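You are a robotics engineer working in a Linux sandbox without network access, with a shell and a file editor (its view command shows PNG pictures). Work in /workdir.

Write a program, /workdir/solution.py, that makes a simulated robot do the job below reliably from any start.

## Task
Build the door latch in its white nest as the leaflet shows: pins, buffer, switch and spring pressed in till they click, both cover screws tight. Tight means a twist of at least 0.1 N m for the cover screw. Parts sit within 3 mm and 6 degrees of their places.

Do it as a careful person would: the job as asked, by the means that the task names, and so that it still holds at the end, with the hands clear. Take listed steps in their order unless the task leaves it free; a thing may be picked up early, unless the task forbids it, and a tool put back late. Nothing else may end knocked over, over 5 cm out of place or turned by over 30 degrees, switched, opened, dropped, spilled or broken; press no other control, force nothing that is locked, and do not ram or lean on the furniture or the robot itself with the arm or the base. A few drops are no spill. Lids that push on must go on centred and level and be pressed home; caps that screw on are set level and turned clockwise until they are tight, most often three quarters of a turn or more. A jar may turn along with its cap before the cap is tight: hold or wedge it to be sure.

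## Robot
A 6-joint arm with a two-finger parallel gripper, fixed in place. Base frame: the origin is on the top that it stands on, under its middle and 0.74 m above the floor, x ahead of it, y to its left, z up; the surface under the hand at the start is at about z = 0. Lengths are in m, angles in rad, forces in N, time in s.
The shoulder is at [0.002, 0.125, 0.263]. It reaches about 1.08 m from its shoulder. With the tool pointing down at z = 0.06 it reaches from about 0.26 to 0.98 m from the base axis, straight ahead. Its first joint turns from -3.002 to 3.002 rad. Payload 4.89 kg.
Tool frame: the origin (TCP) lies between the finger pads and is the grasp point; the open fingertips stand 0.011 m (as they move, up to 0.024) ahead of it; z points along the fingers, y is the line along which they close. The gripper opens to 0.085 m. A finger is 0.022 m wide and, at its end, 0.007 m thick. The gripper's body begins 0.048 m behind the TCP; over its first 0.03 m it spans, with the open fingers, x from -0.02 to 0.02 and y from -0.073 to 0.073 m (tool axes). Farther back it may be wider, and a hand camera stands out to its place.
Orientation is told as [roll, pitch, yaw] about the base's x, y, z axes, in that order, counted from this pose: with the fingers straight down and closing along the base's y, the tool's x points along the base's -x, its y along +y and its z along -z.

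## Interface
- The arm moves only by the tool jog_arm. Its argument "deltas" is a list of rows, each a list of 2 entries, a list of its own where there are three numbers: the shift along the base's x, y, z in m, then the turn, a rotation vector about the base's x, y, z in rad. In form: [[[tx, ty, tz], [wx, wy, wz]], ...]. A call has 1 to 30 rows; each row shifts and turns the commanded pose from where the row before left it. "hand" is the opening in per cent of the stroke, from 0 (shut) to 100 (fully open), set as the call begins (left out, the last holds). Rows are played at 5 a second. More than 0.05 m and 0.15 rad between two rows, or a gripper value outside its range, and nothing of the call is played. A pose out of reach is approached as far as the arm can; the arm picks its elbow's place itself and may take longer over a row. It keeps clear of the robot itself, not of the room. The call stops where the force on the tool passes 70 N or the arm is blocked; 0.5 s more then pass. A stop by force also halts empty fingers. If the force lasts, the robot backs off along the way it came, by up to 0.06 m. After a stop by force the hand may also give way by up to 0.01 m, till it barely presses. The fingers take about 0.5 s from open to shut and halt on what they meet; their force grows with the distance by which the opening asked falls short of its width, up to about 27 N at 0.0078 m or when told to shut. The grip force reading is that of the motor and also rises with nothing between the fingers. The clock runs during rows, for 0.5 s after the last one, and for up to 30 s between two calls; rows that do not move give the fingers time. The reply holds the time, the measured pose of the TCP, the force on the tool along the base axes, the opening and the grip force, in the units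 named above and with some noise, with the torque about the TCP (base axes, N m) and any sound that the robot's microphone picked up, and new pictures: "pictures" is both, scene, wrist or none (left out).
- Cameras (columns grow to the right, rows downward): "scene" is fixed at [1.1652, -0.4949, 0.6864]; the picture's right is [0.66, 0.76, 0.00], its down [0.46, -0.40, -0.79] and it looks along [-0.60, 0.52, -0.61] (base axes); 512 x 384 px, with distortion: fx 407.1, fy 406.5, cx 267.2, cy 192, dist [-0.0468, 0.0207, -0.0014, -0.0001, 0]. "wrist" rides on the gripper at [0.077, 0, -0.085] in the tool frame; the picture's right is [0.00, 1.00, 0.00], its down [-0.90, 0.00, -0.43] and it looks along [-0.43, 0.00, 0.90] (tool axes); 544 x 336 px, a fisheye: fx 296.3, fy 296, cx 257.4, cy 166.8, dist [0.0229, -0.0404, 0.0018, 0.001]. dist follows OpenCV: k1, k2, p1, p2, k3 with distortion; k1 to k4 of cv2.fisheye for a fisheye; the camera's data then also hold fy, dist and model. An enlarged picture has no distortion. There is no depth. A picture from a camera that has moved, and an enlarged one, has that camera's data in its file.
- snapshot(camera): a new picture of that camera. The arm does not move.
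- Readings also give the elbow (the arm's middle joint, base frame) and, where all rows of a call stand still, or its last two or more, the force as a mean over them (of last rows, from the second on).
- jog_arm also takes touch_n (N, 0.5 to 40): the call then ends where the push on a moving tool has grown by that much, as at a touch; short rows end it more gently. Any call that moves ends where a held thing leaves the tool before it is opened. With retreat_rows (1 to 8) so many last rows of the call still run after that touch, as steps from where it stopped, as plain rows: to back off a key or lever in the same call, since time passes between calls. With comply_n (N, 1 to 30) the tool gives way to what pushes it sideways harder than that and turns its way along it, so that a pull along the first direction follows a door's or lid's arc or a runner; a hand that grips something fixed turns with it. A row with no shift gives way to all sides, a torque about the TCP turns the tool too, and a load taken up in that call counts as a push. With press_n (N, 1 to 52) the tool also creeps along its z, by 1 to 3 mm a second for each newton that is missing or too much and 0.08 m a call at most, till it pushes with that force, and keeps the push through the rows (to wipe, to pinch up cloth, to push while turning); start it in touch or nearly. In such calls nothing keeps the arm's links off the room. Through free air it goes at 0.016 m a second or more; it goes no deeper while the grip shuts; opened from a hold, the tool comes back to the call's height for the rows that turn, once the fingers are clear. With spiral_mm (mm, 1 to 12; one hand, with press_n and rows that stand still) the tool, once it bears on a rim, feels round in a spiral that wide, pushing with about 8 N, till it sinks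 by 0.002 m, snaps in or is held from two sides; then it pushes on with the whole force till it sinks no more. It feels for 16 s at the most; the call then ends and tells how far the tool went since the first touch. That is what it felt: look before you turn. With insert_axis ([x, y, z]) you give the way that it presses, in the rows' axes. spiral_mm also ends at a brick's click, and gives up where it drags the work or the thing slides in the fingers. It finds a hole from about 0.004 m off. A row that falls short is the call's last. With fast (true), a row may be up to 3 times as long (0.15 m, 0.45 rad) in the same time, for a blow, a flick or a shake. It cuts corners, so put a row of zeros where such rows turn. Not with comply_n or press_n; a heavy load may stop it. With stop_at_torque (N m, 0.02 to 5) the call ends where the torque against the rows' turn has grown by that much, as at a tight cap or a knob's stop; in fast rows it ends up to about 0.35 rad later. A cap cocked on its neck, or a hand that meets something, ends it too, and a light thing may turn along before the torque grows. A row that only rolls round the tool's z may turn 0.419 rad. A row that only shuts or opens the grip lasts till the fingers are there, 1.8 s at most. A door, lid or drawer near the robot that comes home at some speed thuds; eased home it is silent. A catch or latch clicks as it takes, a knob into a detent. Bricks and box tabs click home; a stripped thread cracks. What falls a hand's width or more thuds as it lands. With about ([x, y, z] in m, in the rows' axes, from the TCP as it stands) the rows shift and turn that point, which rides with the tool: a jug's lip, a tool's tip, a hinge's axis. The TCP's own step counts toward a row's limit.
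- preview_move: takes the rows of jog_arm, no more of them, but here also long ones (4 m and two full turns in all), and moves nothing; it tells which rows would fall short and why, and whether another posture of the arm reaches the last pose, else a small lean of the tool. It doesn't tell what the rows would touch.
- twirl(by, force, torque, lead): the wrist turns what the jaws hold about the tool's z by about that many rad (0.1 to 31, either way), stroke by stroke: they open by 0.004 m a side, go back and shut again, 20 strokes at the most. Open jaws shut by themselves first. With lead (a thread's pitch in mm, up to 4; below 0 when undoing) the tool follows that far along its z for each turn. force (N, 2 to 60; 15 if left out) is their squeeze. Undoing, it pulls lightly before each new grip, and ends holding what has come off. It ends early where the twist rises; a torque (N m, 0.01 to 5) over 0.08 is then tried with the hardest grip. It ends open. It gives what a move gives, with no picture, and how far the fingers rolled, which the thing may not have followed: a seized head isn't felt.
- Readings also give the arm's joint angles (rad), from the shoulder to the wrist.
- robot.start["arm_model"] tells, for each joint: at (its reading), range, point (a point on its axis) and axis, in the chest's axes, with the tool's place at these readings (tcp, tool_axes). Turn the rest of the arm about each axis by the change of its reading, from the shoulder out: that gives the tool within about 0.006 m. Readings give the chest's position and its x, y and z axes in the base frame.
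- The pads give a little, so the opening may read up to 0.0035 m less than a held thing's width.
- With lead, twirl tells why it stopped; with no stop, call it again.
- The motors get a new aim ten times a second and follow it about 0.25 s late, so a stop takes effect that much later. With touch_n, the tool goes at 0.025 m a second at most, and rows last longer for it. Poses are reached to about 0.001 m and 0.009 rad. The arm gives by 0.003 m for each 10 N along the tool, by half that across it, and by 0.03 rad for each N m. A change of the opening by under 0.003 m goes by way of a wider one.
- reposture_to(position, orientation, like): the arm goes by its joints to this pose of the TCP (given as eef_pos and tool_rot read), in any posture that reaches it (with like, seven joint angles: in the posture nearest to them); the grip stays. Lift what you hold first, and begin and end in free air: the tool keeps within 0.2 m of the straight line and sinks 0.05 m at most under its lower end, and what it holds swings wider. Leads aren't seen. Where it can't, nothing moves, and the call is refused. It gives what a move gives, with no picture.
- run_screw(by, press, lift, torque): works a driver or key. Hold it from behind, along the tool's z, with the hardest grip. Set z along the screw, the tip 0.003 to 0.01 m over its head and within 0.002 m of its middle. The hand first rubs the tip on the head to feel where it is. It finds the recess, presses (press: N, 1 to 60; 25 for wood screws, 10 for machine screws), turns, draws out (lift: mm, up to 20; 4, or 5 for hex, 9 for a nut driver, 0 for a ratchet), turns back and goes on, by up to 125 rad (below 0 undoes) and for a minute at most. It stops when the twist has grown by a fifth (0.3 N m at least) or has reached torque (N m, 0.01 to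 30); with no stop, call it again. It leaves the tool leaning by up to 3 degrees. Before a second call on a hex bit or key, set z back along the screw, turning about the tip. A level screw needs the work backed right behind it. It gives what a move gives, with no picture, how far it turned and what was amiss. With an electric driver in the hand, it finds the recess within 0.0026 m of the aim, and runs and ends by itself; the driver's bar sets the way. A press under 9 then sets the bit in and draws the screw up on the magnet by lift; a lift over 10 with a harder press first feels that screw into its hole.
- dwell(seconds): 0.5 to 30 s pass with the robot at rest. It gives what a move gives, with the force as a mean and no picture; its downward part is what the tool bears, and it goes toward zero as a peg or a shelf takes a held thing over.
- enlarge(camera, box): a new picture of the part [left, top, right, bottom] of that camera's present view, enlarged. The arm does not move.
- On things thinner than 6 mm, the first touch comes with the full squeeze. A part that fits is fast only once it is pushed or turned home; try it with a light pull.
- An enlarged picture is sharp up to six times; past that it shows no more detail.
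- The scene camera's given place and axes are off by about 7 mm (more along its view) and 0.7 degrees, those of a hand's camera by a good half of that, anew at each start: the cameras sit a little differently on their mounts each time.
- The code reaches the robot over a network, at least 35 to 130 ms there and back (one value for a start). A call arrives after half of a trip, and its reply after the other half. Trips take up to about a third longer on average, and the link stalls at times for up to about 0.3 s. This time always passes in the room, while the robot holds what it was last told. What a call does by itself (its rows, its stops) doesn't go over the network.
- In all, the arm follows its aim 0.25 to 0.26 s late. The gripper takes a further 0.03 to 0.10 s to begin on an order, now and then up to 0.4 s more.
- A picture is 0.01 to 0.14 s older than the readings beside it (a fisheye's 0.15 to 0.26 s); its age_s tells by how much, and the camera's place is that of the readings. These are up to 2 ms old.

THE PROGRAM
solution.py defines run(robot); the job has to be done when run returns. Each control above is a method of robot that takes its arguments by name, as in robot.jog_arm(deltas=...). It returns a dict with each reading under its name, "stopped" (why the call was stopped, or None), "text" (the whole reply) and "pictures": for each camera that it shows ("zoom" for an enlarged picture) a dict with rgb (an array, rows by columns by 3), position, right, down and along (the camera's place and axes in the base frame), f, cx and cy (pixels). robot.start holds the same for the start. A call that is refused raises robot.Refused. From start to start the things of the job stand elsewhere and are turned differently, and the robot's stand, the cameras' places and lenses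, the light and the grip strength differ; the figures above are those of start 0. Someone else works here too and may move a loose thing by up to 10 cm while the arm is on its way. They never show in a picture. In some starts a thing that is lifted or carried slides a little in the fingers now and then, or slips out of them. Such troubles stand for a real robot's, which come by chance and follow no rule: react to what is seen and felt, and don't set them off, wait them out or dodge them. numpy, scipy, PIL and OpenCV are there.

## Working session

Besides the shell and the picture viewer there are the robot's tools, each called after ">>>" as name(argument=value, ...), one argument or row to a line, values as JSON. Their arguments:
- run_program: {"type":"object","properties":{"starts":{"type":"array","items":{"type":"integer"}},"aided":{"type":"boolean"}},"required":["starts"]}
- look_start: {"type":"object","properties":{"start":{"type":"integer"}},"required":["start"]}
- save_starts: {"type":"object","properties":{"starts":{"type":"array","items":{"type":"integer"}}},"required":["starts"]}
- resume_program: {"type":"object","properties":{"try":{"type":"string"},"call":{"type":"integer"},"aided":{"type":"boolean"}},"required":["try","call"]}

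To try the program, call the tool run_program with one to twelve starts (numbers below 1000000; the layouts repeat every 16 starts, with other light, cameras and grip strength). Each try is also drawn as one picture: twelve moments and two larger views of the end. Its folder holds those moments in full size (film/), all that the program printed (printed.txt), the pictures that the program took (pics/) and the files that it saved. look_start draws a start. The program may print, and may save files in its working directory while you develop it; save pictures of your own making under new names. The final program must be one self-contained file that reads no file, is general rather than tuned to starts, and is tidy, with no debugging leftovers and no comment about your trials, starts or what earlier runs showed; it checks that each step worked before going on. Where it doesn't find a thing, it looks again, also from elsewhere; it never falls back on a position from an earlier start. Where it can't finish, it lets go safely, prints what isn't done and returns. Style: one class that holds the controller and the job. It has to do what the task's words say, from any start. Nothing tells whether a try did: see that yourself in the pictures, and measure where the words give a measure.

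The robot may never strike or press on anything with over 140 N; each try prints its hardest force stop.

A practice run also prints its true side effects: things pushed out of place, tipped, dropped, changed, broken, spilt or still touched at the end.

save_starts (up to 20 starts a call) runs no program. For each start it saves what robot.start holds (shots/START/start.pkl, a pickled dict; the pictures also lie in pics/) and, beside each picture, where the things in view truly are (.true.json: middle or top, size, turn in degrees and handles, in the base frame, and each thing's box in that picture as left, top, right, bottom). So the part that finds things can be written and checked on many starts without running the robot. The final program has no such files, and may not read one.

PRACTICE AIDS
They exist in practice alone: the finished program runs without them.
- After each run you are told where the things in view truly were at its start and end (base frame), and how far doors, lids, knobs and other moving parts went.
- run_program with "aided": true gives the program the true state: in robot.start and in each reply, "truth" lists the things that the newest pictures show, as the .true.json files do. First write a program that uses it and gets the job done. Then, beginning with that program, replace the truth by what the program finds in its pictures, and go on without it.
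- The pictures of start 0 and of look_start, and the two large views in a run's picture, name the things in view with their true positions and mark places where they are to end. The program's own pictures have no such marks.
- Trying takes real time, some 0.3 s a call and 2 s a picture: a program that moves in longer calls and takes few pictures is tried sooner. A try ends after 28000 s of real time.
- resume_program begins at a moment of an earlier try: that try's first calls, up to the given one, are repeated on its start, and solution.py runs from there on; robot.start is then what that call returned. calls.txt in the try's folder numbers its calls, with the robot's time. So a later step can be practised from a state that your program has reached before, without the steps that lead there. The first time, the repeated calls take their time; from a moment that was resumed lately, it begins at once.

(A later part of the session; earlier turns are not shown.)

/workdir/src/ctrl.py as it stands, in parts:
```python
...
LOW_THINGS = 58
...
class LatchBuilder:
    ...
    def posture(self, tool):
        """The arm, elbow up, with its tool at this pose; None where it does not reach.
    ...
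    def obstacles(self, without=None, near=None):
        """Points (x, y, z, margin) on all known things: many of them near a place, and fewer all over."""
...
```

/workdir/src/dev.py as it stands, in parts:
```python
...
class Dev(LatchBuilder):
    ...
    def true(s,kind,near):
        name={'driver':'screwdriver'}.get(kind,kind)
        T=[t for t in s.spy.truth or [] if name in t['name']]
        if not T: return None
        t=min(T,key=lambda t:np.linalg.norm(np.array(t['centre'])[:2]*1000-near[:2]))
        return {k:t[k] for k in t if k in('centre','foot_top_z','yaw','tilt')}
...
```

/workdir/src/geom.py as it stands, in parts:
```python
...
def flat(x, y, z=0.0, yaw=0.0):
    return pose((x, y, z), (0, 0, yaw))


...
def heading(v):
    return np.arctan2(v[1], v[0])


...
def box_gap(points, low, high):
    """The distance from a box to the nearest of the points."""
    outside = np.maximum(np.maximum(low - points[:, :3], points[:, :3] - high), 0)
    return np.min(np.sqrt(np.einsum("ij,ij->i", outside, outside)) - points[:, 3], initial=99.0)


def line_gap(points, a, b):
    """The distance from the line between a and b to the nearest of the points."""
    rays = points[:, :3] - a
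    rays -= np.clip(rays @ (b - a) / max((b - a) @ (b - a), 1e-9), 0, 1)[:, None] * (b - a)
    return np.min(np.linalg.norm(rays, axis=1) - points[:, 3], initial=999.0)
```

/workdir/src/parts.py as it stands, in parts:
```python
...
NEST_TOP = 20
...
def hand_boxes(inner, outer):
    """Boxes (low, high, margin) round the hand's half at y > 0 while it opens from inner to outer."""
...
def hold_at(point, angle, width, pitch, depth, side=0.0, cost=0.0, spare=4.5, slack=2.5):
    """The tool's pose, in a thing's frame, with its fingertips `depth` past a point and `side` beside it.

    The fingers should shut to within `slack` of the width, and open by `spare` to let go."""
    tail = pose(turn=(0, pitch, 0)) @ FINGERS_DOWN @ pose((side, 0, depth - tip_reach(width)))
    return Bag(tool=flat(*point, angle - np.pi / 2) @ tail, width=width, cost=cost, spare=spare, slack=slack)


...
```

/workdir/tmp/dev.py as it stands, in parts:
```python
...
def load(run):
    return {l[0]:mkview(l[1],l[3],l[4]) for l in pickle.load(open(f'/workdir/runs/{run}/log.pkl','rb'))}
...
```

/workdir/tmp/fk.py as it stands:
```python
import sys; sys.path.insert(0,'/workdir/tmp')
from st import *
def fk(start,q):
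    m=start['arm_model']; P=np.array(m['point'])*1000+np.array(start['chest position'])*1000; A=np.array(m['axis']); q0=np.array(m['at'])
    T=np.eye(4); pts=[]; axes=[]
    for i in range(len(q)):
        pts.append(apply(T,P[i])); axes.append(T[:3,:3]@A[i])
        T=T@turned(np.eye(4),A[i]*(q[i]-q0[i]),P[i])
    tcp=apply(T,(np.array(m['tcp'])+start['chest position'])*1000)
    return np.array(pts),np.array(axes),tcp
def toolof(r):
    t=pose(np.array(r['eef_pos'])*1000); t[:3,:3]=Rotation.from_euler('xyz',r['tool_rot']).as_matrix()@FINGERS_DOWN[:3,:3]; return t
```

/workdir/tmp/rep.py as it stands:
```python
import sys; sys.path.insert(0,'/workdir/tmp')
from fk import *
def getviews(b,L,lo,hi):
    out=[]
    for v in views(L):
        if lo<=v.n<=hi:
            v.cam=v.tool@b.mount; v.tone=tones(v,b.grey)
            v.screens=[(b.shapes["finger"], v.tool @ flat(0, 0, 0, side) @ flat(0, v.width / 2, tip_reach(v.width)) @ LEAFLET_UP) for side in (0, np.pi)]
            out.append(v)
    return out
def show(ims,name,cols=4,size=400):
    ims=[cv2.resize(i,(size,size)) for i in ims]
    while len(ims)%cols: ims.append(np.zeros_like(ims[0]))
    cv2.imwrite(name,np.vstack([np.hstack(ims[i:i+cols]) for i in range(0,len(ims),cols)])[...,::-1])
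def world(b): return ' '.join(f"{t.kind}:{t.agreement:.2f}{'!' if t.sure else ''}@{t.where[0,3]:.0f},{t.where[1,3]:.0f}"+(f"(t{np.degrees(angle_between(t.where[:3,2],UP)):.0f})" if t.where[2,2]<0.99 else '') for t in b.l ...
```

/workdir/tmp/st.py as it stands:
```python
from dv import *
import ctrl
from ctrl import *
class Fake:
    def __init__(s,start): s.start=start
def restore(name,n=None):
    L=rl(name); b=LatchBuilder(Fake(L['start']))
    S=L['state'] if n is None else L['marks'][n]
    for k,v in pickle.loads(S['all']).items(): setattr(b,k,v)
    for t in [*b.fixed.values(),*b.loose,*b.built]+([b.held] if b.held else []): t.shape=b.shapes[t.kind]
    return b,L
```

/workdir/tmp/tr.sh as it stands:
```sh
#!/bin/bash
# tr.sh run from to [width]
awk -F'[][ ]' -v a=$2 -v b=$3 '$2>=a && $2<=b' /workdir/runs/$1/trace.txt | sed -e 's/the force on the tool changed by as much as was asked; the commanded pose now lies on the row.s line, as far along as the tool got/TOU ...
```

```bash
cd /workdir; f(){ tmp/tr.sh $1 $2 $3 170 | grep -v "^\[[0-9]* [0-9]*s\]  .*TOUCH" | grep -v "MARK\|sits True\|set_in True\|engage\|stroke False\|set_down None\|install DONE"; }; echo == 23; f 036_start23 0 480 | grep -v "look_at_hold\|close_on True\|pick True" | cut -c1-150 | head -120
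```

```text
== 23
[27 57s] survey 599.81 119.98 0.09 /0.0 0.0 -0.0; [stand, nest, leaflet, tray, tool] frame:0.88 switch:0.81 spring:0.74(t12) claw:0.80 pawl:0.87 lever
[29 91s] find frame 340.51 17.51 -0.01 /0.0 0.0 59.6; 0.82 
[29 91s] plan frame 1 (5.1, 5.84 40.30 30.24 /-0.0 -160.0 -0.0;, 12.4) 
[35 103s] travel failed 606.30 160.28 74.20 /-0.0 -160.0 -0.0;
[35 103s] lower False -258.39 -103.55 15.46 /0.4 0.3 59.8; [ 0.  -0.6 -3.3] False 
[36 105s] travel failed 475.67 -58.46 50.51 /-42.1 -154.9 -7.4;
[36 105s] travel failed 456.46 -49.68 50.51 /-0.6 -160.0 -0.1;
[36 105s] travel failed 487.93 -75.66 50.51 /-81.6 -140.1 -14.4;
[40 116s] put_aside None 
[40 116s] set_in False 
[42 120s] find frame 340.42 16.96 0.33 /0.2 0.1 59.8; 0.85 cpu2
[42 120s] plan frame 1 (8.1, 5.84 40.30 30.24 /-0.0 -160.0 -0.0;, 12.4) 
[48 133s] travel failed 606.31 160.28 73.72 /-0.0 -160.0 -0.0;
[48 133s] lower False -259.47 -104.44 15.84 /0.5 0.2 59.8; [-0.3 -0.7 -3.8] False 
[49 135s] travel failed 396.43 70.30 50.34 /-0.3 -160.0 -0.4;
[49 135s] travel failed 415.63 61.59 50.34 /-41.9 -155.0 -7.7;
[49 135s] travel failed 375.43 68.25 50.34 /41.2 -155.1 7.0;
[53 146s] put_aside None 
[53 146s] set_in False 
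[55 150s] find frame 340.38 16.32 0.76 /0.0 -0.0 59.7; 0.87 
[55 150s] plan frame 1 (11.1, 5.84 40.30 30.24 /-0.0 -160.0 -0.0;, 12.4) 
[61 162s] travel failed 605.31 160.28 73.95 /-0.0 -160.0 -0.0;
[61 162s] lower False -259.71 -105.61 16.46 /-0.1 -0.2 59.5; [ 0.3 -0.6 -4. ] False 
[62 164s] travel failed 395.51 70.37 50.26 /-0.6 -160.0 -0.1;
[62 164s] travel failed 414.87 62.10 50.26 /-42.1 -154.9 -7.4;
[62 164s] travel failed 374.61 67.85 50.26 /41.0 -155.2 7.2;
[66 176s] put_aside None 
[66 176s] set_in False 
[68 179s] find frame 341.54 14.42 0.41 /-0.2 -0.2 59.2; 0.85 
[68 179s] plan frame 1 (11.5, 9.24 40.30 29.10 /-0.0 -135.0 -0.0;, 12.4) 
[81 200s] travel failed 609.17 160.28 72.35 /-0.0 -135.0 -0.0;
[81 200s] lower False -257.20 -106.15 15.22 /-0.1 0.0 59.2; [-0.1  0.2 -3. ] False 
[82 202s] travel failed 399.69 70.34 48.81 /-1.2 -135.1 -0.1;
[82 202s] travel failed 418.47 59.98 48.81 /-36.3 -131.0 -14.6;
[82 202s] travel failed 378.24 69.91 48.81 /34.0 -131.6 14.4;
[86 213s] put_aside None 
[86 213s] set_in False 
[88 217s] find frame 341.04 14.62 0.50 /-0.3 0.1 59.0; 0.88 
[88 217s] plan frame 1 (12.5, 18.72 40.30 30.62 /-0.0 -150.0 -0.0;, 12.4) cpu2
[94 230s] travel failed 618.65 160.27 74.00 /-0.0 -150.0 -0.0;
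[94 230s] lower False -259.11 -106.65 16.01 /-0.1 -0.2 58.5; [-0.6 -0.3 -4. ] False 
[95 232s] travel failed 409.41 70.10 50.47 /-1.5 -149.8 -0.1;
[95 232s] travel failed 426.78 54.92 50.47 /-40.4 -145.0 -10.6;
[95 232s] travel failed 386.78 74.57 50.47 /37.5 -145.7 10.4;
[99 243s] put_aside None 
[99 243s] set_in False 
[101 247s] find frame 341.48 14.73 1.04 /-0.2 -0.2 58.4; 0.87 cpu2
[101 247s] plan frame 1 (13.2, 54.57 24.94 35.19 /76.1 163.1 0.0;, 22) cpu2
[115 278s]  {press_n: 7, spiral_mm: 2.5} | went: [-0.0009, 0.0005, -0.0042] / row 3: SANK F [0.1, 0.5, 0.6] w 0.0133
[121 290s]  {press_n: 7, spiral_mm: 2.5} | went: [0.0011, 0.0006, -0.0052] / row 3: SANK F [-0.3, 0.1, 0.2] w 0.013
[128 316s]  {press_n: 7, spiral_mm: 2.5} | went: [-0.0015, -0.0008, -0.0078] F [2.1, 1.5, 3.0] w 0.0135
[128 316s] lower True -1.66 -1.81 2.35 /-0.9 0.5 0.6; [2.1 1.5 3. ] False cpu4
[135 330s] inspect False {centre: [0.604, 0.109, 0.039], yaw: 11.0, tilt: 8, foot_top_z: [0.02, 0.059]} cpu4
[135 330s] sits False cpu4
[135 330s] set_in False cpu8
[141 376s] search frame 0 claw:0.80 pawl:0.88 lever:0.86 cover:0.75 pin:0.67 pin:0.45 pin:0.46 buffer:0.49(t90) buffer:0.37(t34) pin:0.37(t180) pin:0.
[161 452s] search frame 1 claw:0.80 pawl:0.83 lever:0.89 cover:0.88 frame:0.54 switch:0.80 spring:0.77(t12) pin:0.90 buffer:0.86 screw:0.47 screw:0.54
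[165 484s] find frame 604.06 107.73 26.46 /-7.1 0.7 11.4; 0.66 cpu86
[165 484s] plan frame 1 (0.1, 0.00 40.30 29.27 /0.0 180.0 0.0;, 12.4) 
[182 512s] lower True -0.80 -0.05 4.07 /0.1 0.2 -0.2; [ 0.3 -0.2 -4. ] False 
[185 515s] inspect -0.46 -0.00 -0.68 /-0.2 -0.2 0.1; {centre: [0.6, 0.12, 0.032], yaw: 0.0, tilt: 0, foot_top_z: [0.02, 0.043]} 
[190 525s] press_home -0.02 False 
[191 525s] inspect -0.17 -0.17 -1.01 /-0.1 -0.3 0.0; {centre: [0.6, 0.12, 0.032], yaw: 0.0, tilt: 0, foot_top_z: [0.02, 0.043]} 
[195 533s] find pin 667.64 -29.12 -0.01 /0.0 -0.0 -0.6; 0.78 
[195 533s] plan pin 24 (-0.2, 0.00 0.00 33.20 /0.0 180.0 0.0;, 19) 
[215 563s] move True 10 (0.4, 0.4, 1.2)
[216 564s]  {press_n: 6.0} | heard: snap F [-2.4, 0.1, 3.8] w 0.0101
[216 564s] lower True -0.71 0.02 -0.02 /-0.1 -0.0 -0.2; [-2.4  0.1  3.8] True 
[219 568s] inspect -0.46 0.13 -0.39 /-0.0 0.1 0.0; {centre: [0.574, 0.112, 0.035], yaw: 81.0, tilt: 0, foot_top_z: [0.02, 0.05]} 
[223 576s] find pin 808.60 202.37 -0.01 /0.0 -0.0 -0.5; 0.84 
[223 576s] plan pin 24 (-0.3, 0.00 0.00 33.20 /0.0 180.0 0.0;, 19) 
[237 600s]  {press_n: 7, spiral_mm: 2.5} | went: [-0.0001, -0.0003, -0.0028] / heard: snap / row 3: SANK F [-0.1, 0.9, 0.4] w 0.0102
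[237 600s] lower True -0.35 -0.28 -0.12 /0.1 -0.0 0.0; [-0.1  0.9  0.4] True 
[240 603s] inspect -0.29 -0.32 -0.40 /-0.0 -0.1 -0.0; {centre: [0.628, 0.13, 0.035], yaw: 162.0, tilt: 0, foot_top_z: [0.02, 0.05]} 
[244 611s] find buffer 750.73 -45.91 17.72 /1.8 -180.0 0.0; 0.67 cpu2
[244 611s] plan buffer 24 None 
[244 611s] plan buffer 8 (37.8, -19.89 0.00 -4.98 /0.0 60.0 0.0;, 24) cpu14
[262 659s] restage None cpu15
[266 666s] find buffer 457.67 -93.87 7.48 /-23.8 -87.7 -23.8; 0.63 
[266 666s] plan buffer 24 None cpu2
[266 666s] plan buffer 48 (12.5, 22.71 -0.04 18.71 /0.3 -110.0 -0.4;, np.float64(24.040820186949162)) cpu10
[278 704s] restage None cpu11
[282 712s] find buffer 449.77 -92.18 -0.02 /0.0 0.0 -0.4; 0.69 
[282 712s] plan buffer 24 (0.9, 0.00 0.00 28.67 /0.0 180.0 0.0;, 24) 
[295 736s] lower True 0.57 0.39 -0.60 /-0.1 -0.1 -0.1; [-0.4 -1.   3.3] False 
[299 740s] inspect -0.14 0.23 0.42 /-0.0 -0.1 0.0; {centre: [0.6, 0.137, 0.03], yaw: 65.0, tilt: 0, foot_top_z: [0.022, 0.039]} 
[305 751s] press_home -0.07 True 
[306 751s] inspect -0.24 0.15 -0.62 /0.0 -0.2 -0.0; {centre: [0.6, 0.137, 0.029], yaw: 65.0, tilt: 0, foot_top_z: [0.02, 0.038]} 
[310 759s] find switch 523.66 6.56 -0.02 /-0.0 0.0 -136.1; 0.77 cpu3
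[310 759s] plan switch 1 (4.0, -0.00 -11.00 35.16 /127.3 -127.3 -0.0;, 30.5) 
[323 787s] lower True -0.08 -0.10 0.91 /0.1 -0.0 0.4; [ 0.8 -1.2  2.5] False 
[326 790s] inspect 0.26 0.21 0.63 /1.9 -0.7 -0.6; {centre: [0.572, 0.14, 0.03], yaw: 0.0, tilt: 0, foot_top_z: [0.022, 0.038]} 
[334 803s] press_home 0.18 True 
[335 803s] inspect 0.09 -0.66 0.30 /0.2 -0.2 -0.1; {centre: [0.572, 0.14, 0.029], yaw: 0.0, tilt: 0, foot_top_z: [0.02, 0.037]} 
[352 841s] search spring 0 claw:0.81 pawl:0.84 lever:0.88 cover:0.88 spring:0.75(t12) screw:0.39 screw:0.44 cpu4
[356 855s] find spring 726.02 107.07 -1.07 /12.7 -8.3 114.0; 0.92 cpu6
[356 855s] plan spring 1 (5.8, 8.00 0.00 36.20 /0.0 180.0 0.0;, 20.6) 
[373 883s]  {press_n: 6.0} | heard: snap F [2.9, -0.4, 0.1] w 0.0122
[373 883s] lower True 1.09 -0.05 -2.05 /-0.1 0.0 0.4; [ 2.9 -0.4  0.1] True 
[376 886s] inspect 0.10 0.26 0.11 /0.3 0.3 0.2; {centre: [0.643, 0.106, 0.028], yaw: 0.0, tilt: 0, foot_top_z: [0.02, 0.036]} 
[378 890s] find claw 322.17 252.12 0.01 /-0.0 0.0 -106.1; 0.94 
[378 890s] plan claw 1 (1.2, 0.00 0.00 34.59 /127.3 127.3 0.0;, 27) 
[392 924s]  {press_n: 7, spiral_mm: 2.5} | went: [-0.0005, -0.0009, -0.0001] / row 3: SANK F [-0.2, 0.6, 1.4] w 0.0181
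[392 924s] lower True -0.15 0.24 -0.77 /0.7 -0.2 0.1; [-0.2  0.6  1.4] False 
[395 927s] inspect 0.28 0.00 -0.35 /-1.4 0.8 0.3; {centre: [0.587, 0.111, 0.034], yaw: 0.0, tilt: 2, foot_top_z: [0.025, 0.043]} 
[397 932s] find pawl 590.45 230.96 -0.03 /-0.0 0.0 -81.0; 0.87 
[397 932s] plan pawl 1 (4.0, 0.00 0.00 29.46 /113.3 -139.9 -0.0;, 30.6) 
[412 962s]  {press_n: 7, spiral_mm: 2.5} | went: [-0.0003, -0.0012, 0.0003] / row 3: SANK F [0.7, 1.1, 1.1] w 0.0215
[412 962s] lower True -0.02 -1.18 2.57 /0.9 0.4 -1.2; [0.7 1.1 1.1] False 
[415 965s] inspect -0.11 -0.53 -0.47 /0.1 -1.2 -0.3; {centre: [0.623, 0.113, 0.034], yaw: -1.0, tilt: 0, foot_top_z: [0.026, 0.042]} 
[422 978s] press_home -0.03 False 
[423 978s] inspect -0.38 -0.69 -0.12 /0.1 -0.2 -0.4; {centre: [0.623, 0.113, 0.034], yaw: -1.0, tilt: 0, foot_top_z: [0.026, 0.042]} 
[425 981s] find lever 429.95 146.73 -0.01 /-0.0 0.0 -157.0; 0.89 
[425 981s] plan lever 1 (5.2, 31.19 -15.61 26.11 /175.4 -40.5 0.0;, 26.4) 
[440 1012s]  {press_n: 7, spiral_mm: 2.5} | went: [0.001, 0.0002, -0.0001] / row 3: SANK F [-1.0, 0.0, 1.3] w 0.018
[440 1012s] lower True 1.17 0.25 0.03 /-0.5 0.7 -0.5; [-1.   0.   1.3] False 
[443 1014s] inspect 0.74 0.09 -0.04 /-0.4 -0.0 -0.0; {centre: [0.649, 0.119, 0.046], yaw: -2.0, tilt: 0, foot_top_z: [0.036, 0.056]} 
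[445 1020s] find cover 714.57 219.73 0.01 /-0.0 0.0 -56.7; 0.81 
[445 1020s] plan cover 1 (-0.2, -4.00 17.05 29.13 /0.0 180.0 0.0;, 14.5) 
[456 1043s] lower True 0.04 -0.12 2.41 /0.3 0.1 -0.0; [-0.2  0.2 -0.2] False 
```

```bash
cd /workdir; cat > tmp/u5.py <<'E'
import sys; sys.path.insert(0,'/workdir/tmp')
from rep import *
def why(b,tool,boxes,ob):
    arm=b.posture(tool)
    if arm is None: return 'noreach'
    out=[f'reach {arm.reach:.0f} play {arm.play:.0f}']
    for k,(low,high,m) in enumerate(boxes):
        pts=ob.fine if k<2 else ob.rough
        local=pts.copy(); local[:,:3]=(pts[:,:3]-tool[:3,3])@tool[:3,:3]; local[:,1]=abs(local[:,1])
        out.append(f'{box_gap(local,low,high)-m:.1f}')
    out+=['L']+[f'{line_gap(ob.tall,a,c)-r:.0f}/{min(a[2],c[2])-LOW_THINGS-r:.0f}' for a,c,r in arm.links]
    return ' '.join(out)
if __name__=='__main__':
  for run,mark in (('036_start24',27),('036_start27',25),('036_start23',27)):
    b,L=restore(run,mark)
    print(run,{k:(t.where[:3,3].round(),np.degrees(heading(t.where[:3,0])).round()) for k,t in b.fixed.items()})
    print(world(b))
    part=[t for t in b.loose if t.kind=='frame'][0]
    seat=b.fixed['nest'].where@flat(0,0,NEST_TOP)
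    for ang in (90,270):
        for pitch in (0,10,-10,20,-20,30,-30):
            h=hold_at((0,40.3,14.2),np.radians(ang),3.4,np.radians(pitch),7)
            print(ang,pitch,'pick',why(b,part.where@h.tool,hand_boxes(3.4,12.4),b.obstacles(part,part.where[:3,3])),'| place',why(b,seat@h.tool,hand_boxes(3.4,8),b.obstacles(part,seat[:3,3])))
E
python3 tmp/u5.py; ls runs/036_start24 runs/036_start24/film
```

```text
036_start24 {'stand': (array([0., 0., 0.]), np.float64(0.0)), 'nest': (array([ 230., -600.,   -0.]), np.float64(90.0)), 'leaflet': (array([-149., -592.,    0.]), np.float64(-179.0)), 'tray': (array([ 281., -364.,   -0.]), np.float64(90.0)), 'tool': (array([ 109., -327.,   -0.]), np.float64(68.0))}
frame:0.83@350,-619 switch:0.68@456,-521 spring:0.77@336,-499(t12) claw:0.55@164,-964 pawl:0.72@208,-816 lever:0.77@288,-828 cover:0.63@144,-503 pin:0.30@94,-1297(t98) pin:0.76@413,-465 pin:0.73@367,-389 screw:0.59@298,-228 pin:0.69@383,-497 buffer:0.81@188,-356
90 0 pick reach 249 play -1 99.0 99.0 13.0 47.6 77.6 74.0 L 188/157 147/157 107/143 55/253 | place reach 314 play -6 8.4 12.9 41.4 73.8 97.0 97.0 L 112/177 96/177 89/163 54/268
90 10 pick reach 293 play -1 99.0 99.0 14.5 49.3 76.3 75.2 L 148/136 99/136 69/122 54/256 | place reach 296 play -6 6.6 11.6 38.6 65.9 89.4 97.0 L 69/156 48/156 47/142 53/270
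90 -10 pick reach 202 play -2 99.0 99.0 12.0 46.4 76.4 73.1 L 231/153 196/171 135/157 57/246 | place reach 266 play -6 6.6 11.7 38.6 66.6 89.4 84.9 L 156/173 144/191 125/177 55/263
90 20 pick reach 322 play -1 99.0 99.0 15.0 47.7 60.5 76.9 L 116/108 57/108 28/94 55/255 | place reach 257 play -6 5.2 10.5 35.0 57.5 80.6 97.0 L 32/127 1/127 4/113 54/268
90 -20 pick reach 153 play -2 99.0 99.0 11.5 45.6 75.6 67.0 L 275/142 244/176 150/162 60/235 | place reach 218 play -6 5.1 10.5 35.0 57.9 80.3 71.0 L 201/162 175/196 152/182 57/255
90 30 pick reach 292 play -1 99.0 99.0 10.8 39.8 44.4 77.1 L 92/73 22/73 -10/59 56/250 | place reach 227 play -6 3.9 9.5 30.8 48.9 72.2 97.0 L 12/93 -36/93 -33/79 55/262
90 -30 pick reach 104 play -3 99.0 99.0 10.8 41.8 70.5 61.5 L 319/123 285/172 147/158 65/219 | place reach 170 play -6 3.9 9.5 30.8 48.9 71.4 57.5 L 244/143 172/193 158/179 61/243
270 0 pick reach 249 play 10 99.0 99.0 13.0 47.6 77.6 67.7 L 188/157 147/157 107/143 55/253 | place reach 314 play -2 8.4 12.9 41.4 73.8 97.0 97.0 L 112/177 96/177 89/163 54/268
270 10 pick reach 202 play 10 99.0 99.0 12.0 46.4 76.4 76.3 L 231/153 196/171 135/157 57/246 | place reach 266 play -2 6.6 11.7 38.6 66.6 89.4 97.0 L 156/173 144/191 125/177 55/263
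270 -10 pick reach 293 play 9 99.0 99.0 14.5 49.3 76.3 52.1 L 148/136 99/136 69/122 54/256 | place reach 296 play -2 6.6 11.6 38.6 65.9 89.4 84.9 L 69/156 48/156 47/142 53/270
270 20 pick reach 153 play 10 99.0 99.0 11.5 45.6 75.6 74.8 L 275/142 244/176 150/162 60/235 | place reach 218 play -2 5.1 10.5 35.0 57.9 80.3 97.0 L 201/162 175/196 152/182 57/255
270 -20 pick reach 322 play 9 99.0 99.0 15.0 47.7 60.5 37.4 L 116/108 57/108 28/94 55/255 | place reach 257 play -2 5.2 10.5 35.0 57.5 80.6 65.6 L 32/127 1/127 4/113 54/268
270 30 pick reach 104 play 10 99.0 99.0 10.8 41.8 70.5 73.7 L 319/123 285/172 147/158 65/219 | place reach 170 play -2 3.9 9.5 30.8 48.9 71.4 97.0 L 244/143 172/193 158/179 61/243
270 -30 pick reach 292 play 8 99.0 99.0 10.8 39.8 44.4 20.0 L 92/73 22/73 -10/59 56/250 | place reach 227 play -2 3.9 9.5 30.8 48.9 72.2 46.5 L 12/93 -36/93 -33/79 55/262
036_start27 {'stand': (array([0., 0., 0.]), np.float64(0.0)), 'nest': (array([ 233., -615.,   -0.]), np.float64(135.0)), 'leaflet': (array([ -98., -762.,    0.]), np.float64(-141.0)), 'tray': (array([ 102., -413.,   -0.]), np.float64(135.0)), 'tool': (array([  10., -495.,    0.]), np.float64(170.0))}
frame:0.91@472,-794 switch:0.76@154,-356 spring:0.76@110,-574(t12) claw:0.79@335,-753 pawl:0.86@337,-846 lever:0.90@171,-740 cover:0.73@117,-681 buffer:0.88@292,-529 pin:0.34@200,-517(t98) pin:0.79@248,-369 pin:0.75@463,-663 screw:0.43@147,-549
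90 0 pick reach 70 play 18 99.0 99.0 48.6 68.7 83.2 90.0 L 356/157 263/157 162/143 68/202 | place reach 267 play -0 8.4 12.9 41.4 73.8 97.0 97.0 L 125/177 20/177 6/163 55/260
90 10 pick reach 76 play 21 99.0 99.0 53.7 58.2 70.7 97.0 L 376/149 280/149 180/135 68/203 | place reach 306 play -3 6.6 11.6 38.6 65.9 89.4 97.0 L 90/161 -11/161 -25/147 55/264
90 -10 pick reach 60 play 15 99.0 99.0 43.3 65.8 85.2 68.7 L 331/153 238/160 142/146 69/199 | place reach 227 play 3 6.6 11.7 38.6 66.6 89.4 84.9 L 160/173 59/187 45/173 56/255
90 20 pick reach 80 play 24 99.0 99.0 50.0 47.1 58.3 97.0 L 398/133 299/133 195/119 68/202 | place reach 314 play -7 5.2 10.5 35.0 57.5 80.6 97.0 L 56/139 -35/139 -48/125 57/264
90 -20 pick reach 48 play 12 99.0 99.0 38.0 57.4 71.9 45.9 L 289/142 204/157 120/143 71/192 | place reach 185 play 5 5.1 10.5 35.0 57.9 80.3 71.0 L 196/162 100/189 80/175 58/246
90 30 pick reach 82 play 27 99.0 99.0 43.7 35.5 46.2 90.3 L 416/112 320/112 209/98 69/198 | place reach 285 play -10 3.9 9.5 30.8 48.9 60.3 97.0 L 25/110 -32/110 -42/96 59/261
90 -30 pick reach 34 play 9 99.0 99.0 32.9 48.7 57.6 23.1 L 247/123 168/148 93/134 73/182 | place reach 143 play 7 3.9 9.5 30.8 48.9 71.4 50.4 L 232/143 141/184 104/170 61/234
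270 0 pick reach 70 play 18 99.0 99.0 48.6 68.7 83.2 79.6 L 356/157 263/157 162/143 68/202 | place reach 267 play -0 8.4 12.9 41.4 73.8 97.0 86.6 L 125/177 20/177 6/163 55/260
270 10 pick reach 60 play 15 99.0 99.0 43.3 65.8 85.2 90.5 L 331/153 238/160 142/146 69/199 | place reach 227 play 3 6.6 11.7 38.6 66.6 89.4 97.0 L 160/173 59/187 45/173 56/255
270 -10 pick reach 76 play 21 99.0 99.0 53.7 58.2 70.7 69.5 L 376/149 280/149 180/135 68/203 | place reach 306 play -3 6.6 11.6 38.6 65.9 89.4 65.9 L 90/161 -11/161 -25/147 55/264
270 20 pick reach 48 play 12 99.0 99.0 38.0 57.4 71.9 97.0 L 289/142 204/157 120/143 71/192 | place reach 185 play 5 5.1 10.5 35.0 57.9 80.3 97.0 L 196/162 100/189 80/175 58/246
270 -20 pick reach 80 play 24 99.0 99.0 50.0 47.1 58.3 60.8 L 398/133 299/133 195/119 68/202 | place reach 314 play -7 5.2 10.5 35.0 57.5 80.6 49.2 L 56/139 -35/139 -48/125 57/264
270 30 pick reach 34 play 9 99.0 99.0 32.9 48.7 57.6 92.7 L 247/123 168/148 93/134 73/182 | place reach 143 play 7 3.9 9.5 30.8 48.9 71.4 97.0 L 232/143 141/184 104/170 61/234
270 -30 pick reach 82 play 27 99.0 99.0 43.7 35.5 46.2 53.5 L 416/112 320/112 209/98 69/198 | place reach 285 play -10 3.9 9.5 30.8 48.9 60.3 30.7 L 25/110 -32/110 -42/96 59/261
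036_start23 {'stand': (array([0., 0., 0.]), np.float64(0.0)), 'nest': (array([600., 120.,   0.]), np.float64(-0.0)), 'leaflet': (array([631., 449.,   0.]), np.float64(86.0)), 'tray': (array([835.,  70.,   0.]), np.float64(0.0)), 'tool': (array([931., 226.,   0.]), np.float64(15.0))}
frame:0.88@341,18 switch:0.81@524,7 spring:0.74@726,107(t12) claw:0.80@323,252 pawl:0.87@591,231 lever:0.86@430,147 cover:0.84@715,219 pin:0.82@667,-29 pin:0.67@808,203 buffer:0.87@751,-45 pin:0.45@970,112 pin:0.46@975,158
90 0 pick reach -50 play 59 99.0 99.0 98.0 76.0 74.8 75.9 L 46/157 -17/157 -31/143 54/293 | place reach 288 play 59 8.4 12.9 41.4 73.8 97.0 97.0 L 239/177 249/177 227/163 51/276
90 10 pick reach -14 play 49 99.0 99.0 98.0 83.1 84.2 85.5 L 71/153 19/159 5/145 50/294 | place reach 319 play 58 6.6 11.6 38.6 65.9 89.4 97.0 L 216/173 253/191 245/177 52/272
90 -10 pick noreach | place reach 244 play 58 6.6 11.7 38.6 66.6 89.4 84.9 L 240/156 243/156 206/142 51/277
90 20 pick reach 24 play 40 99.0 99.0 98.0 89.5 90.0 97.0 L 100/142 58/158 41/144 50/293 | place reach 271 play 58 5.2 10.5 35.0 57.5 80.6 97.0 L 172/162 253/196 256/182 54/265
90 -20 pick noreach | place reach 206 play 58 5.1 10.5 35.0 57.9 80.3 71.0 L 232/128 232/128 186/114 52/274
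90 30 pick reach 64 play 34 99.0 99.0 94.9 87.9 71.9 97.0 L 133/123 97/153 76/139 50/290 | place reach 224 play 58 3.9 9.5 30.8 48.9 72.2 97.0 L 129/143 223/193 254/179 56/255
90 -30 pick noreach | place reach 178 play 57 3.9 9.5 30.8 48.9 71.4 57.5 L 196/93 196/93 172/79 53/266
270 0 pick reach -50 play 59 99.0 99.0 98.0 76.0 74.8 83.9 L 46/157 -17/157 -31/143 54/293 | place reach 288 play -4 8.4 12.9 41.4 73.8 97.0 97.0 L 239/177 249/177 227/163 51/276
270 10 pick noreach | place reach 244 play -4 6.6 11.7 38.6 66.6 89.4 97.0 L 240/156 243/156 206/142 51/277
270 -10 pick reach -14 play 49 99.0 99.0 98.0 83.1 84.2 61.9 L 71/153 19/159 5/145 50/294 | place reach 319 play -4 6.6 11.6 38.6 65.9 89.4 84.9 L 216/173 253/191 245/177 52/272
270 20 pick noreach | place reach 206 play -3 5.1 10.5 35.0 57.9 80.3 97.0 L 232/128 232/128 186/114 52/274
270 -20 pick reach 24 play 40 99.0 99.0 98.0 89.5 90.0 39.4 L 100/142 58/158 41/144 50/293 | place reach 271 play -4 5.2 10.5 35.0 57.5 80.6 66.5 L 172/162 253/196 256/182 54/265
270 30 pick noreach | place reach 178 play -3 3.9 9.5 30.8 48.9 71.4 97.0 L 196/93 196/93 172/79 53/266
270 -30 pick reach 64 play 34 99.0 99.0 94.9 87.9 71.9 16.5 L 133/123 97/153 76/139 50/290 | place reach 224 play -5 3.9 9.5 30.8 48.9 72.2 46.1 L 129/143 223/193 254/179 56/255
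runs/036_start24:
calls.txt
film
film.png
log.pkl
pics
printed.txt
solution.py
trace.txt

runs/036_start24/film:
00_0s.png
01_25s.png
02_85s.png
03_112s.png
04_158s.png
05_201s.png
06_310s.png
07_377s.png
08_509s.png
09_640s.png
10_852s.png
11_926s.png
```

```bash
cd /workdir; cat > tmp/u6.py <<'E'
import sys,glob; sys.path.insert(0,'/workdir/tmp')
from u5 import *
b,L=restore('036_start24',27)
seat=b.fixed['nest'].where@flat(0,0,NEST_TOP)
for ang in (90,270):
    h=hold_at((0,40.3,14.2),np.radians(ang),3.4,0,7); t=seat@h.tool; a=b.posture(t)
    w=t[:3,3]; print(ang,a.roll,a.play,heading(w-b.arm.foot)-np.arcsin(b.arm.offset/np.linalg.norm((w-b.arm.foot)[:2])))
print(b.arm)
for f in sorted(glob.glob('runs/*/log.pkl')):
    try: L=pickle.load(open(f,'rb')); C=L['calls']
    except Exception: continue
    J=np.array([c[3]['joint angles'] for c in C if 'joint angles' in c[3]])
    if len(J) and J[:,0].min()<-1.3:
        msgs=[(c[0],round(c[3]['joint angles'][0],2),c[3]['text'].split('\n')[-1][:140]) for c in C if 'joint angles' in c[3] and c[3]['joint angles'][0]<-1.3 and ('reach' in c[3]['text'] or (c[3].get('stopped') and 'changed by' not in c[3]['stopped']))]
        print(f,J[:,0].min(),np.sort(J[:,0])[:6],msgs[:4])
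E
python3 tmp/u6.py; grep -n "POLE\|pole" -r tmp/*.py | head
```

```text
90 3.1334586128525017 -6.2075167711501145 -1.5777144620120054
270 -0.008134040737291548 -1.6628650707551196 -1.5777144620120054
namespace(foot=array([ 60. ,   0.1, 263.1]), offset=np.float64(133.97779000000003), upper=np.float64(425.04666806531526), fore=np.float64(391.98757496153485), wrist=np.float64(99.97699000000001), hand=np.float64(242.00000000000009))
runs/035_start1/log.pkl -2.824 [-2.82 -2.78 -2.78 -2.77 -1.2  -0.56] [(193, -2.78, 'chest axes: [[1.0, -0.0002, 0.0], [0.0002, 1.0, 0.0], [0.0, 0.0, 1.0]]'), (194, -2.77, 'chest axes: [[1.0, 0.0, 0.0], [0.0, 1.0, 0.0], [0.0, 0.0, 1.0]]'), (195, -2.78, 'chest axes: [[1.0, 0.0, 0.0], [0.0, 1.0, 0.0], [0.0, 0.0, 1.0]]')]
runs/035_start5/log.pkl -2.599 [-2.6  -2.59 -2.59 -2.59 -2.59 -2.59] [(226, -2.59, 'chest axes: [[1.0, -0.0002, 0.0], [0.0002, 1.0, 0.0], [0.0, 0.0, 1.0]]'), (227, -2.59, 'chest axes: [[1.0, 0.0, 0.0], [0.0, 1.0, 0.0], [0.0, 0.0, 1.0]]'), (228, -2.59, 'chest axes: [[1.0, 0.0, 0.0], [0.0, 1.0, 0.0], [0.0, 0.0, 1.0]]'), (229, -2.59, 'chest axes: [[1.0, 0.0, 0.0], [0.0, 1.0, 0.0], [0.0, 0.0, 1.0]]')]
runs/036_start24/log.pkl -1.517 [-1.52 -1.47 -1.47 -1.46 -1.46 -1.46] []
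runs/036_start27/log.pkl -1.459 [-1.46 -1.45 -1.45 -1.45 -1.45 -1.45] []
```

View /workdir/runs/036_start24/film/03_112s.png

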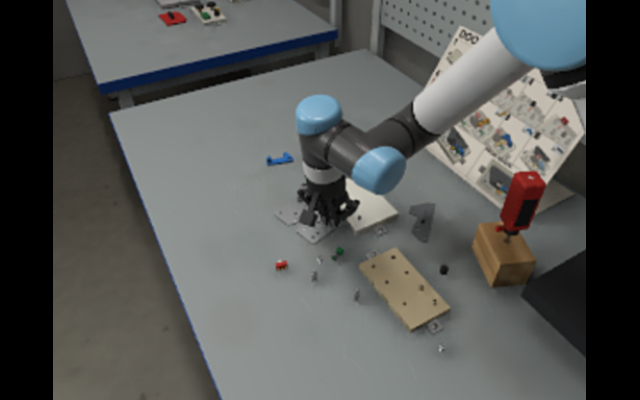

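```bash
cd /workdir; cat > tmp/u7.py <<'E'
import sys,glob; sys.path.insert(0,'/workdir/tmp')
from u5 import *
for f,lo,hi in (('035_start5',222,230),('035_start1',189,199)):
    L=rl(f)
    for c in L['calls']:
        if lo<=c[0]<=hi and c[1]=='jog_arm':
            r=c[3]; print(c[0],r['eef_pos'],r['joint angles'],[l[:230] for l in r['text'].split('\n') if 'reach' in l or 'stop' in l])
E
python3 tmp/u7.py; ls runs/035_start5/film
```

```text
223 [0.125, 0.1402, 0.3337] [0.534, -0.867, 0.0, 2.321, 1.299, 1.765, 2.189] ["out of reach, approached as far as the arm can: row 13 (row 13: the arm would meet the robot's body; short by 0.008 m and 0.017 rad)"]
224 [0.1572, 0.1292, 0.3319] [0.33, -0.829, 0.0, 2.314, 1.307, 1.751, 2.342] []
226 [0.0134, -0.1804, 0.3465] [-2.594, -0.813, 0.0, 2.262, 1.262, 1.588, 0.48] ["out of reach, approached as far as the arm can: row 14 (row 14: the arm would meet the robot's body; short by 0.023 m and 0.052 rad)"]
227 [0.0136, -0.1803, 0.3465] [-2.592, -0.815, 0.0, 2.262, 1.264, 1.588, 0.482] ["out of reach, approached as far as the arm can: row 3 (row 3: the arm would meet the robot's body; short by 0.033 m and 0.052 rad)"]
228 [0.0136, -0.1803, 0.3465] [-2.592, -0.815, 0.0, 2.262, 1.264, 1.588, 0.482] ["out of reach, approached as far as the arm can: row 3 (row 3: the arm would meet the robot's body; short by 0.024 m and 0.122 rad)"]
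229 [0.0136, -0.1803, 0.3465] [-2.592, -0.815, 0.0, 2.262, 1.264, 1.588, 0.482] ["out of reach, approached as far as the arm can: row 3 (row 3: the arm would meet the robot's body; short by 0.024 m and 0.122 rad)"]
230 [0.0136, -0.1803, 0.3465] [-2.592, -0.815, 0.0, 2.262, 1.264, 1.588, 0.482] ["out of reach, approached as far as the arm can: row 3 (row 3: the arm would meet the robot's body; short by 0.018 m and 0.14 rad)"]
189 [0.4894, 0.1391, 0.3513] [0.007, -0.01, 0.0, 1.787, 1.581, 1.564, 0.014] []
191 [0.2695, 0.1356, 0.3496] [0.007, -0.576, 0.0, 2.18, 1.405, 1.569, 0.014] []
193 [0.019, -0.138, 0.3515] [-2.78, -0.958, 0.0, 2.272, 1.136, 1.651, -0.424] ["out of reach, approached as far as the arm can: row 19 (row 19: the arm would meet the robot's body; short by 0.009 m and 0.052 rad)"]
194 [0.0192, -0.138, 0.3514] [-2.775, -0.956, 0.0, 2.272, 1.138, 1.653, -0.421] ["out of reach, approached as far as the arm can: row 3 (row 3: the arm would meet the robot's body; short by 0.029 m and 0.07 rad)"]
195 [0.0185, -0.1373, 0.3516] [-2.782, -0.958, 0.0, 2.272, 1.136, 1.655, -0.428] ["out of reach, approached as far as the arm can: row 3 (row 3: the arm would meet the robot's body; short by 0.019 m and 0.105 rad)"]
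196 [-0.0005, -0.1176, 0.3517] [-2.824, -1.0, 0.0, 2.295, 1.19, 1.742, -1.028] []
198 [0.2447, -0.1149, 0.3496] [-1.199, -0.681, 0.0, 2.217, 1.337, 1.587, -0.065] []
00_0s.png
01_27s.png
02_48s.png
03_105s.png
04_145s.png
05_172s.png
06_221s.png
07_264s.png
08_329s.png
09_441s.png
10_534s.png
11_603s.png
```

View /workdir/start0/pics/000_scene.png

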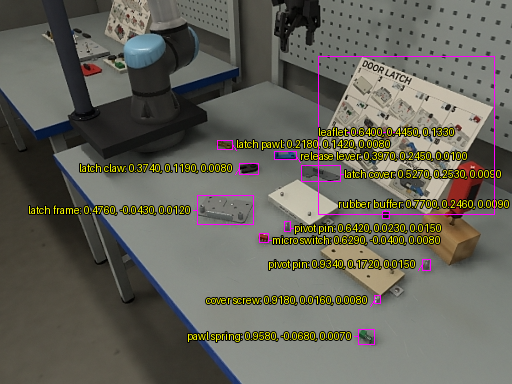

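```bash
cd /workdir; cp -r src tmp/src_bak4; cat tmp/t_plan.py | head -40; cat tmp/t5.py | head -50; ls shots | tr '\n' ' '; python3 - <<'E'
import json,glob
f=sorted(glob.glob('/workdir/shots/7/pics/*scene*.true.json'))[0]
d=json.load(open(f)); 
for t in (d if isinstance(d,list) else d.get('things',d)): print({k:v for k,v in t.items() if k!='box'})
E
ls -d runs/03[3-6]* | tr '\n' ' '; nproc
```

```text
import sys,time; sys.path.insert(0,'tmp')
from st import *
import glob
for name in ('034_start12','034_start3','034_start0','034_start6'):
    L=rl(name); print(name,list(L['marks'])[:20])
    n=min(L['marks']) if L['marks'] else None
    b,L=restore(name,n)
    print([t.kind for t in b.loose],[t.kind for t in b.built])
    for step in STEPS:
        parts=[t for t in b.loose if t.kind==step.kind]
        seat=b.fixed['nest'].where@flat(0,0,NEST_TOP)@step.seat
        if parts:
            part=parts[0]; t=time.time()
            options = switch_holds() if step.kind == "switch" else [hold for hold in holds(step.kind) if hold.tool[2, 2] < 0]
            p=b.plan(part,[seat@sp for sp in spun(np.eye(4),24 if part.shape.round else 1)],options,step.short)
            print(step.kind,p and (round(p.cost,1),fmt(p.hold.tool),p.hold.width,p.opening),f'{time.time()-t:.1f}s')
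            b.loose=[x for x in b.loose if x is not part]
        if not any(t.kind==step.kind and np.allclose(t.where[:2,3],seat[:2,3],atol=2) for t in b.built): b.built.append(b.thing(step.kind,seat))
import sys,time; sys.path.insert(0,'tmp')
from rep import *
run=sys.argv[1]; kinds=sys.argv[2].split(',')
L=rl(run); marks=sorted(L['marks'])
for kind in kinds:
    i=[s.kind for s in STEPS].index(kind); step=STEPS[i]
    b,L=restore(run,marks[0]); N=b.fixed['nest'].where
    b.built=[b.thing(s.kind,N@flat(0,0,NEST_TOP)@s.seat) for s in STEPS[:i]]
    own=[t for t in b.loose if t.kind==kind][:1]
    others=[t for t in b.loose if t.kind in [s.kind for s in STEPS[i:]] and not any(t is o for o in own)]
    seat=N@flat(0,0,NEST_TOP)@step.seat
    options = switch_holds() if kind == "switch" else [hold for hold in holds(kind) if hold.tool[2, 2] < 0]
    p0=own[0].where[:3,3] if own else apply(N,(-150,-150,0))
    for r,rest in enumerate(b.rests[kind]):
        yaw=np.random.default_rng(r).uniform(0,6.28)
        part=b.thing(kind,flat(p0[0],p0[1],0,yaw)@rest); b.loose=others+[part]; log=[]; t=time.process_time()
        def pick(p,plan): b._plan=plan; return True
        def set_down(ts):
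            w=ts[0]; sh=part.shape
            # topple: follow steepest descent of centre height
            down=-w[2,:3]
            for it in range(400):
                h=lambda d:(( sh.hull-sh.centre)@unit(d)).max()
                c=[unit(down+0.01*np.array(e)) for e in itertools.product((-1,0,1),repeat=3)]
                n=min(c,key=h)
                if h(n)>h(down)-1e-6: break
                down=n
            ax=np.cross(w[:3,:3]@down,-UP); w=turned(w,unit(ax)*angle_between(w[:3,:3]@down,-UP),w[:3,3])
            part.where=shifted(w,(0,0,-apply(w,sh.hull)[:,2].min()))
            log.append(f"[p{np.degrees(angle_between(b._plan.pick[:3,2],-UP)):.0f} w{b._plan.hold.width:.0f} c{b._plan.cost:.0f} t{np.degrees(angle_between(ts[0][:3,2],UP)):.0f}->{np.degrees(angle_between(part.where[:3,2],UP)):.0f}]")
        b.pick=pick; b.set_down=set_down
        for a in range(6):
            p=b.plan(part,[seat@sp for sp in spun(np.eye(4),24 if part.shape.round else 1)],options,step.short)
            if p: log.append(f'OK c{p.cost:.0f} p{np.degrees(angle_between(p.pick[:3,2],-UP)):.0f} w{p.hold.width:.0f}'); break
            try: b.restage(part)
            except Unfinished as e: log.append('UNF'); break
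        print(kind,r,f'tilt {np.degrees(angle_between(rest[:3,2],UP)):.0f}',-rest[2,:3],' '.join(log),f'{time.process_time()-t:.0f}s',flush=True)
0 1 10 12 13 14 15 2 3 4 5 6 7 8 9 {'name': 'latch frame', 'centre': [0.341, 0.017, 0.012], 'size': [0.13, 0.084, 0.023], 'yaw': 60.0, 'tilt': 0, 'foot_top_z': [0.0, 0.023]}
{'name': 'latch claw', 'centre': [0.319, 0.24, 0.008], 'size': [0.055, 0.033, 0.016], 'yaw': -106.0, 'tilt': 0, 'foot_top_z': [0.0, 0.016]}
{'name': 'latch pawl', 'centre': [0.574, 0.233, 0.008], 'size': [0.031, 0.056, 0.016], 'yaw': -81.0, 'tilt': 0, 'foot_top_z': [0.0, 0.016]}
{'name': 'release lever', 'centre': [0.407, 0.149, 0.01], 'size': [0.066, 0.041, 0.02], 'yaw': -157.0, 'tilt': 0, 'foot_top_z': [0.0, 0.02]}
{'name': 'latch cover', 'centre': [0.723, 0.225, 0.009], 'size': [0.122, 0.054, 0.017], 'yaw': -57.0, 'tilt': 0, 'foot_top_z': [0.0, 0.017]}
{'name': 'pivot pin', 'centre': [0.809, 0.203, 0.015], 'size': [0.014, 0.014, 0.029], 'yaw': 161.0, 'tilt': 0, 'foot_top_z': [0.0, 0.029]}
{'name': 'pivot pin', 'centre': [0.668, -0.029, 0.015], 'size': [0.014, 0.014, 0.029], 'yaw': 110.0, 'tilt': 0, 'foot_top_z': [0.0, 0.029]}
{'name': 'rubber buffer', 'centre': [0.751, -0.046, 0.009], 'size': [0.015, 0.015, 0.018], 'yaw': 69.0, 'tilt': 0, 'foot_top_z': [0.0, 0.018]}
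{'name': 'micro switch', 'centre': [0.522, 0.009, 0.008], 'size': [0.022, 0.017, 0.017], 'yaw': -136.0, 'tilt': 0, 'foot_top_z': [0.0, 0.017]}
{'name': 'pawl spring', 'centre': [0.73, 0.098, 0.007], 'size': [0.027, 0.012, 0.016], 'yaw': 114.0, 'tilt': 11, 'foot_top_z': [-0.004, 0.017]}
{'name': 'cover screw', 'centre': [0.975, 0.156, 0.008], 'size': [0.011, 0.011, 0.016], 'yaw': 172.0, 'tilt': 0, 'foot_top_z': [0.0, 0.016]}
{'name': 'cover screw', 'centre': [0.97, 0.11, 0.008], 'size': [0.011, 0.011, 0.016], 'yaw': 177.0, 'tilt': 0, 'foot_top_z': [0.0, 0.016]}
runs/033_start3 runs/034_start0 runs/034_start12 runs/034_start3 runs/034_start6 runs/035_start1 runs/035_start10 runs/035_start5 runs/035_start9 runs/036_start20 runs/036_start23 runs/036_start24 runs/036_start25 runs/036_start27 runs/036_start29 runs/036_start30 runs/036_start31 2
```

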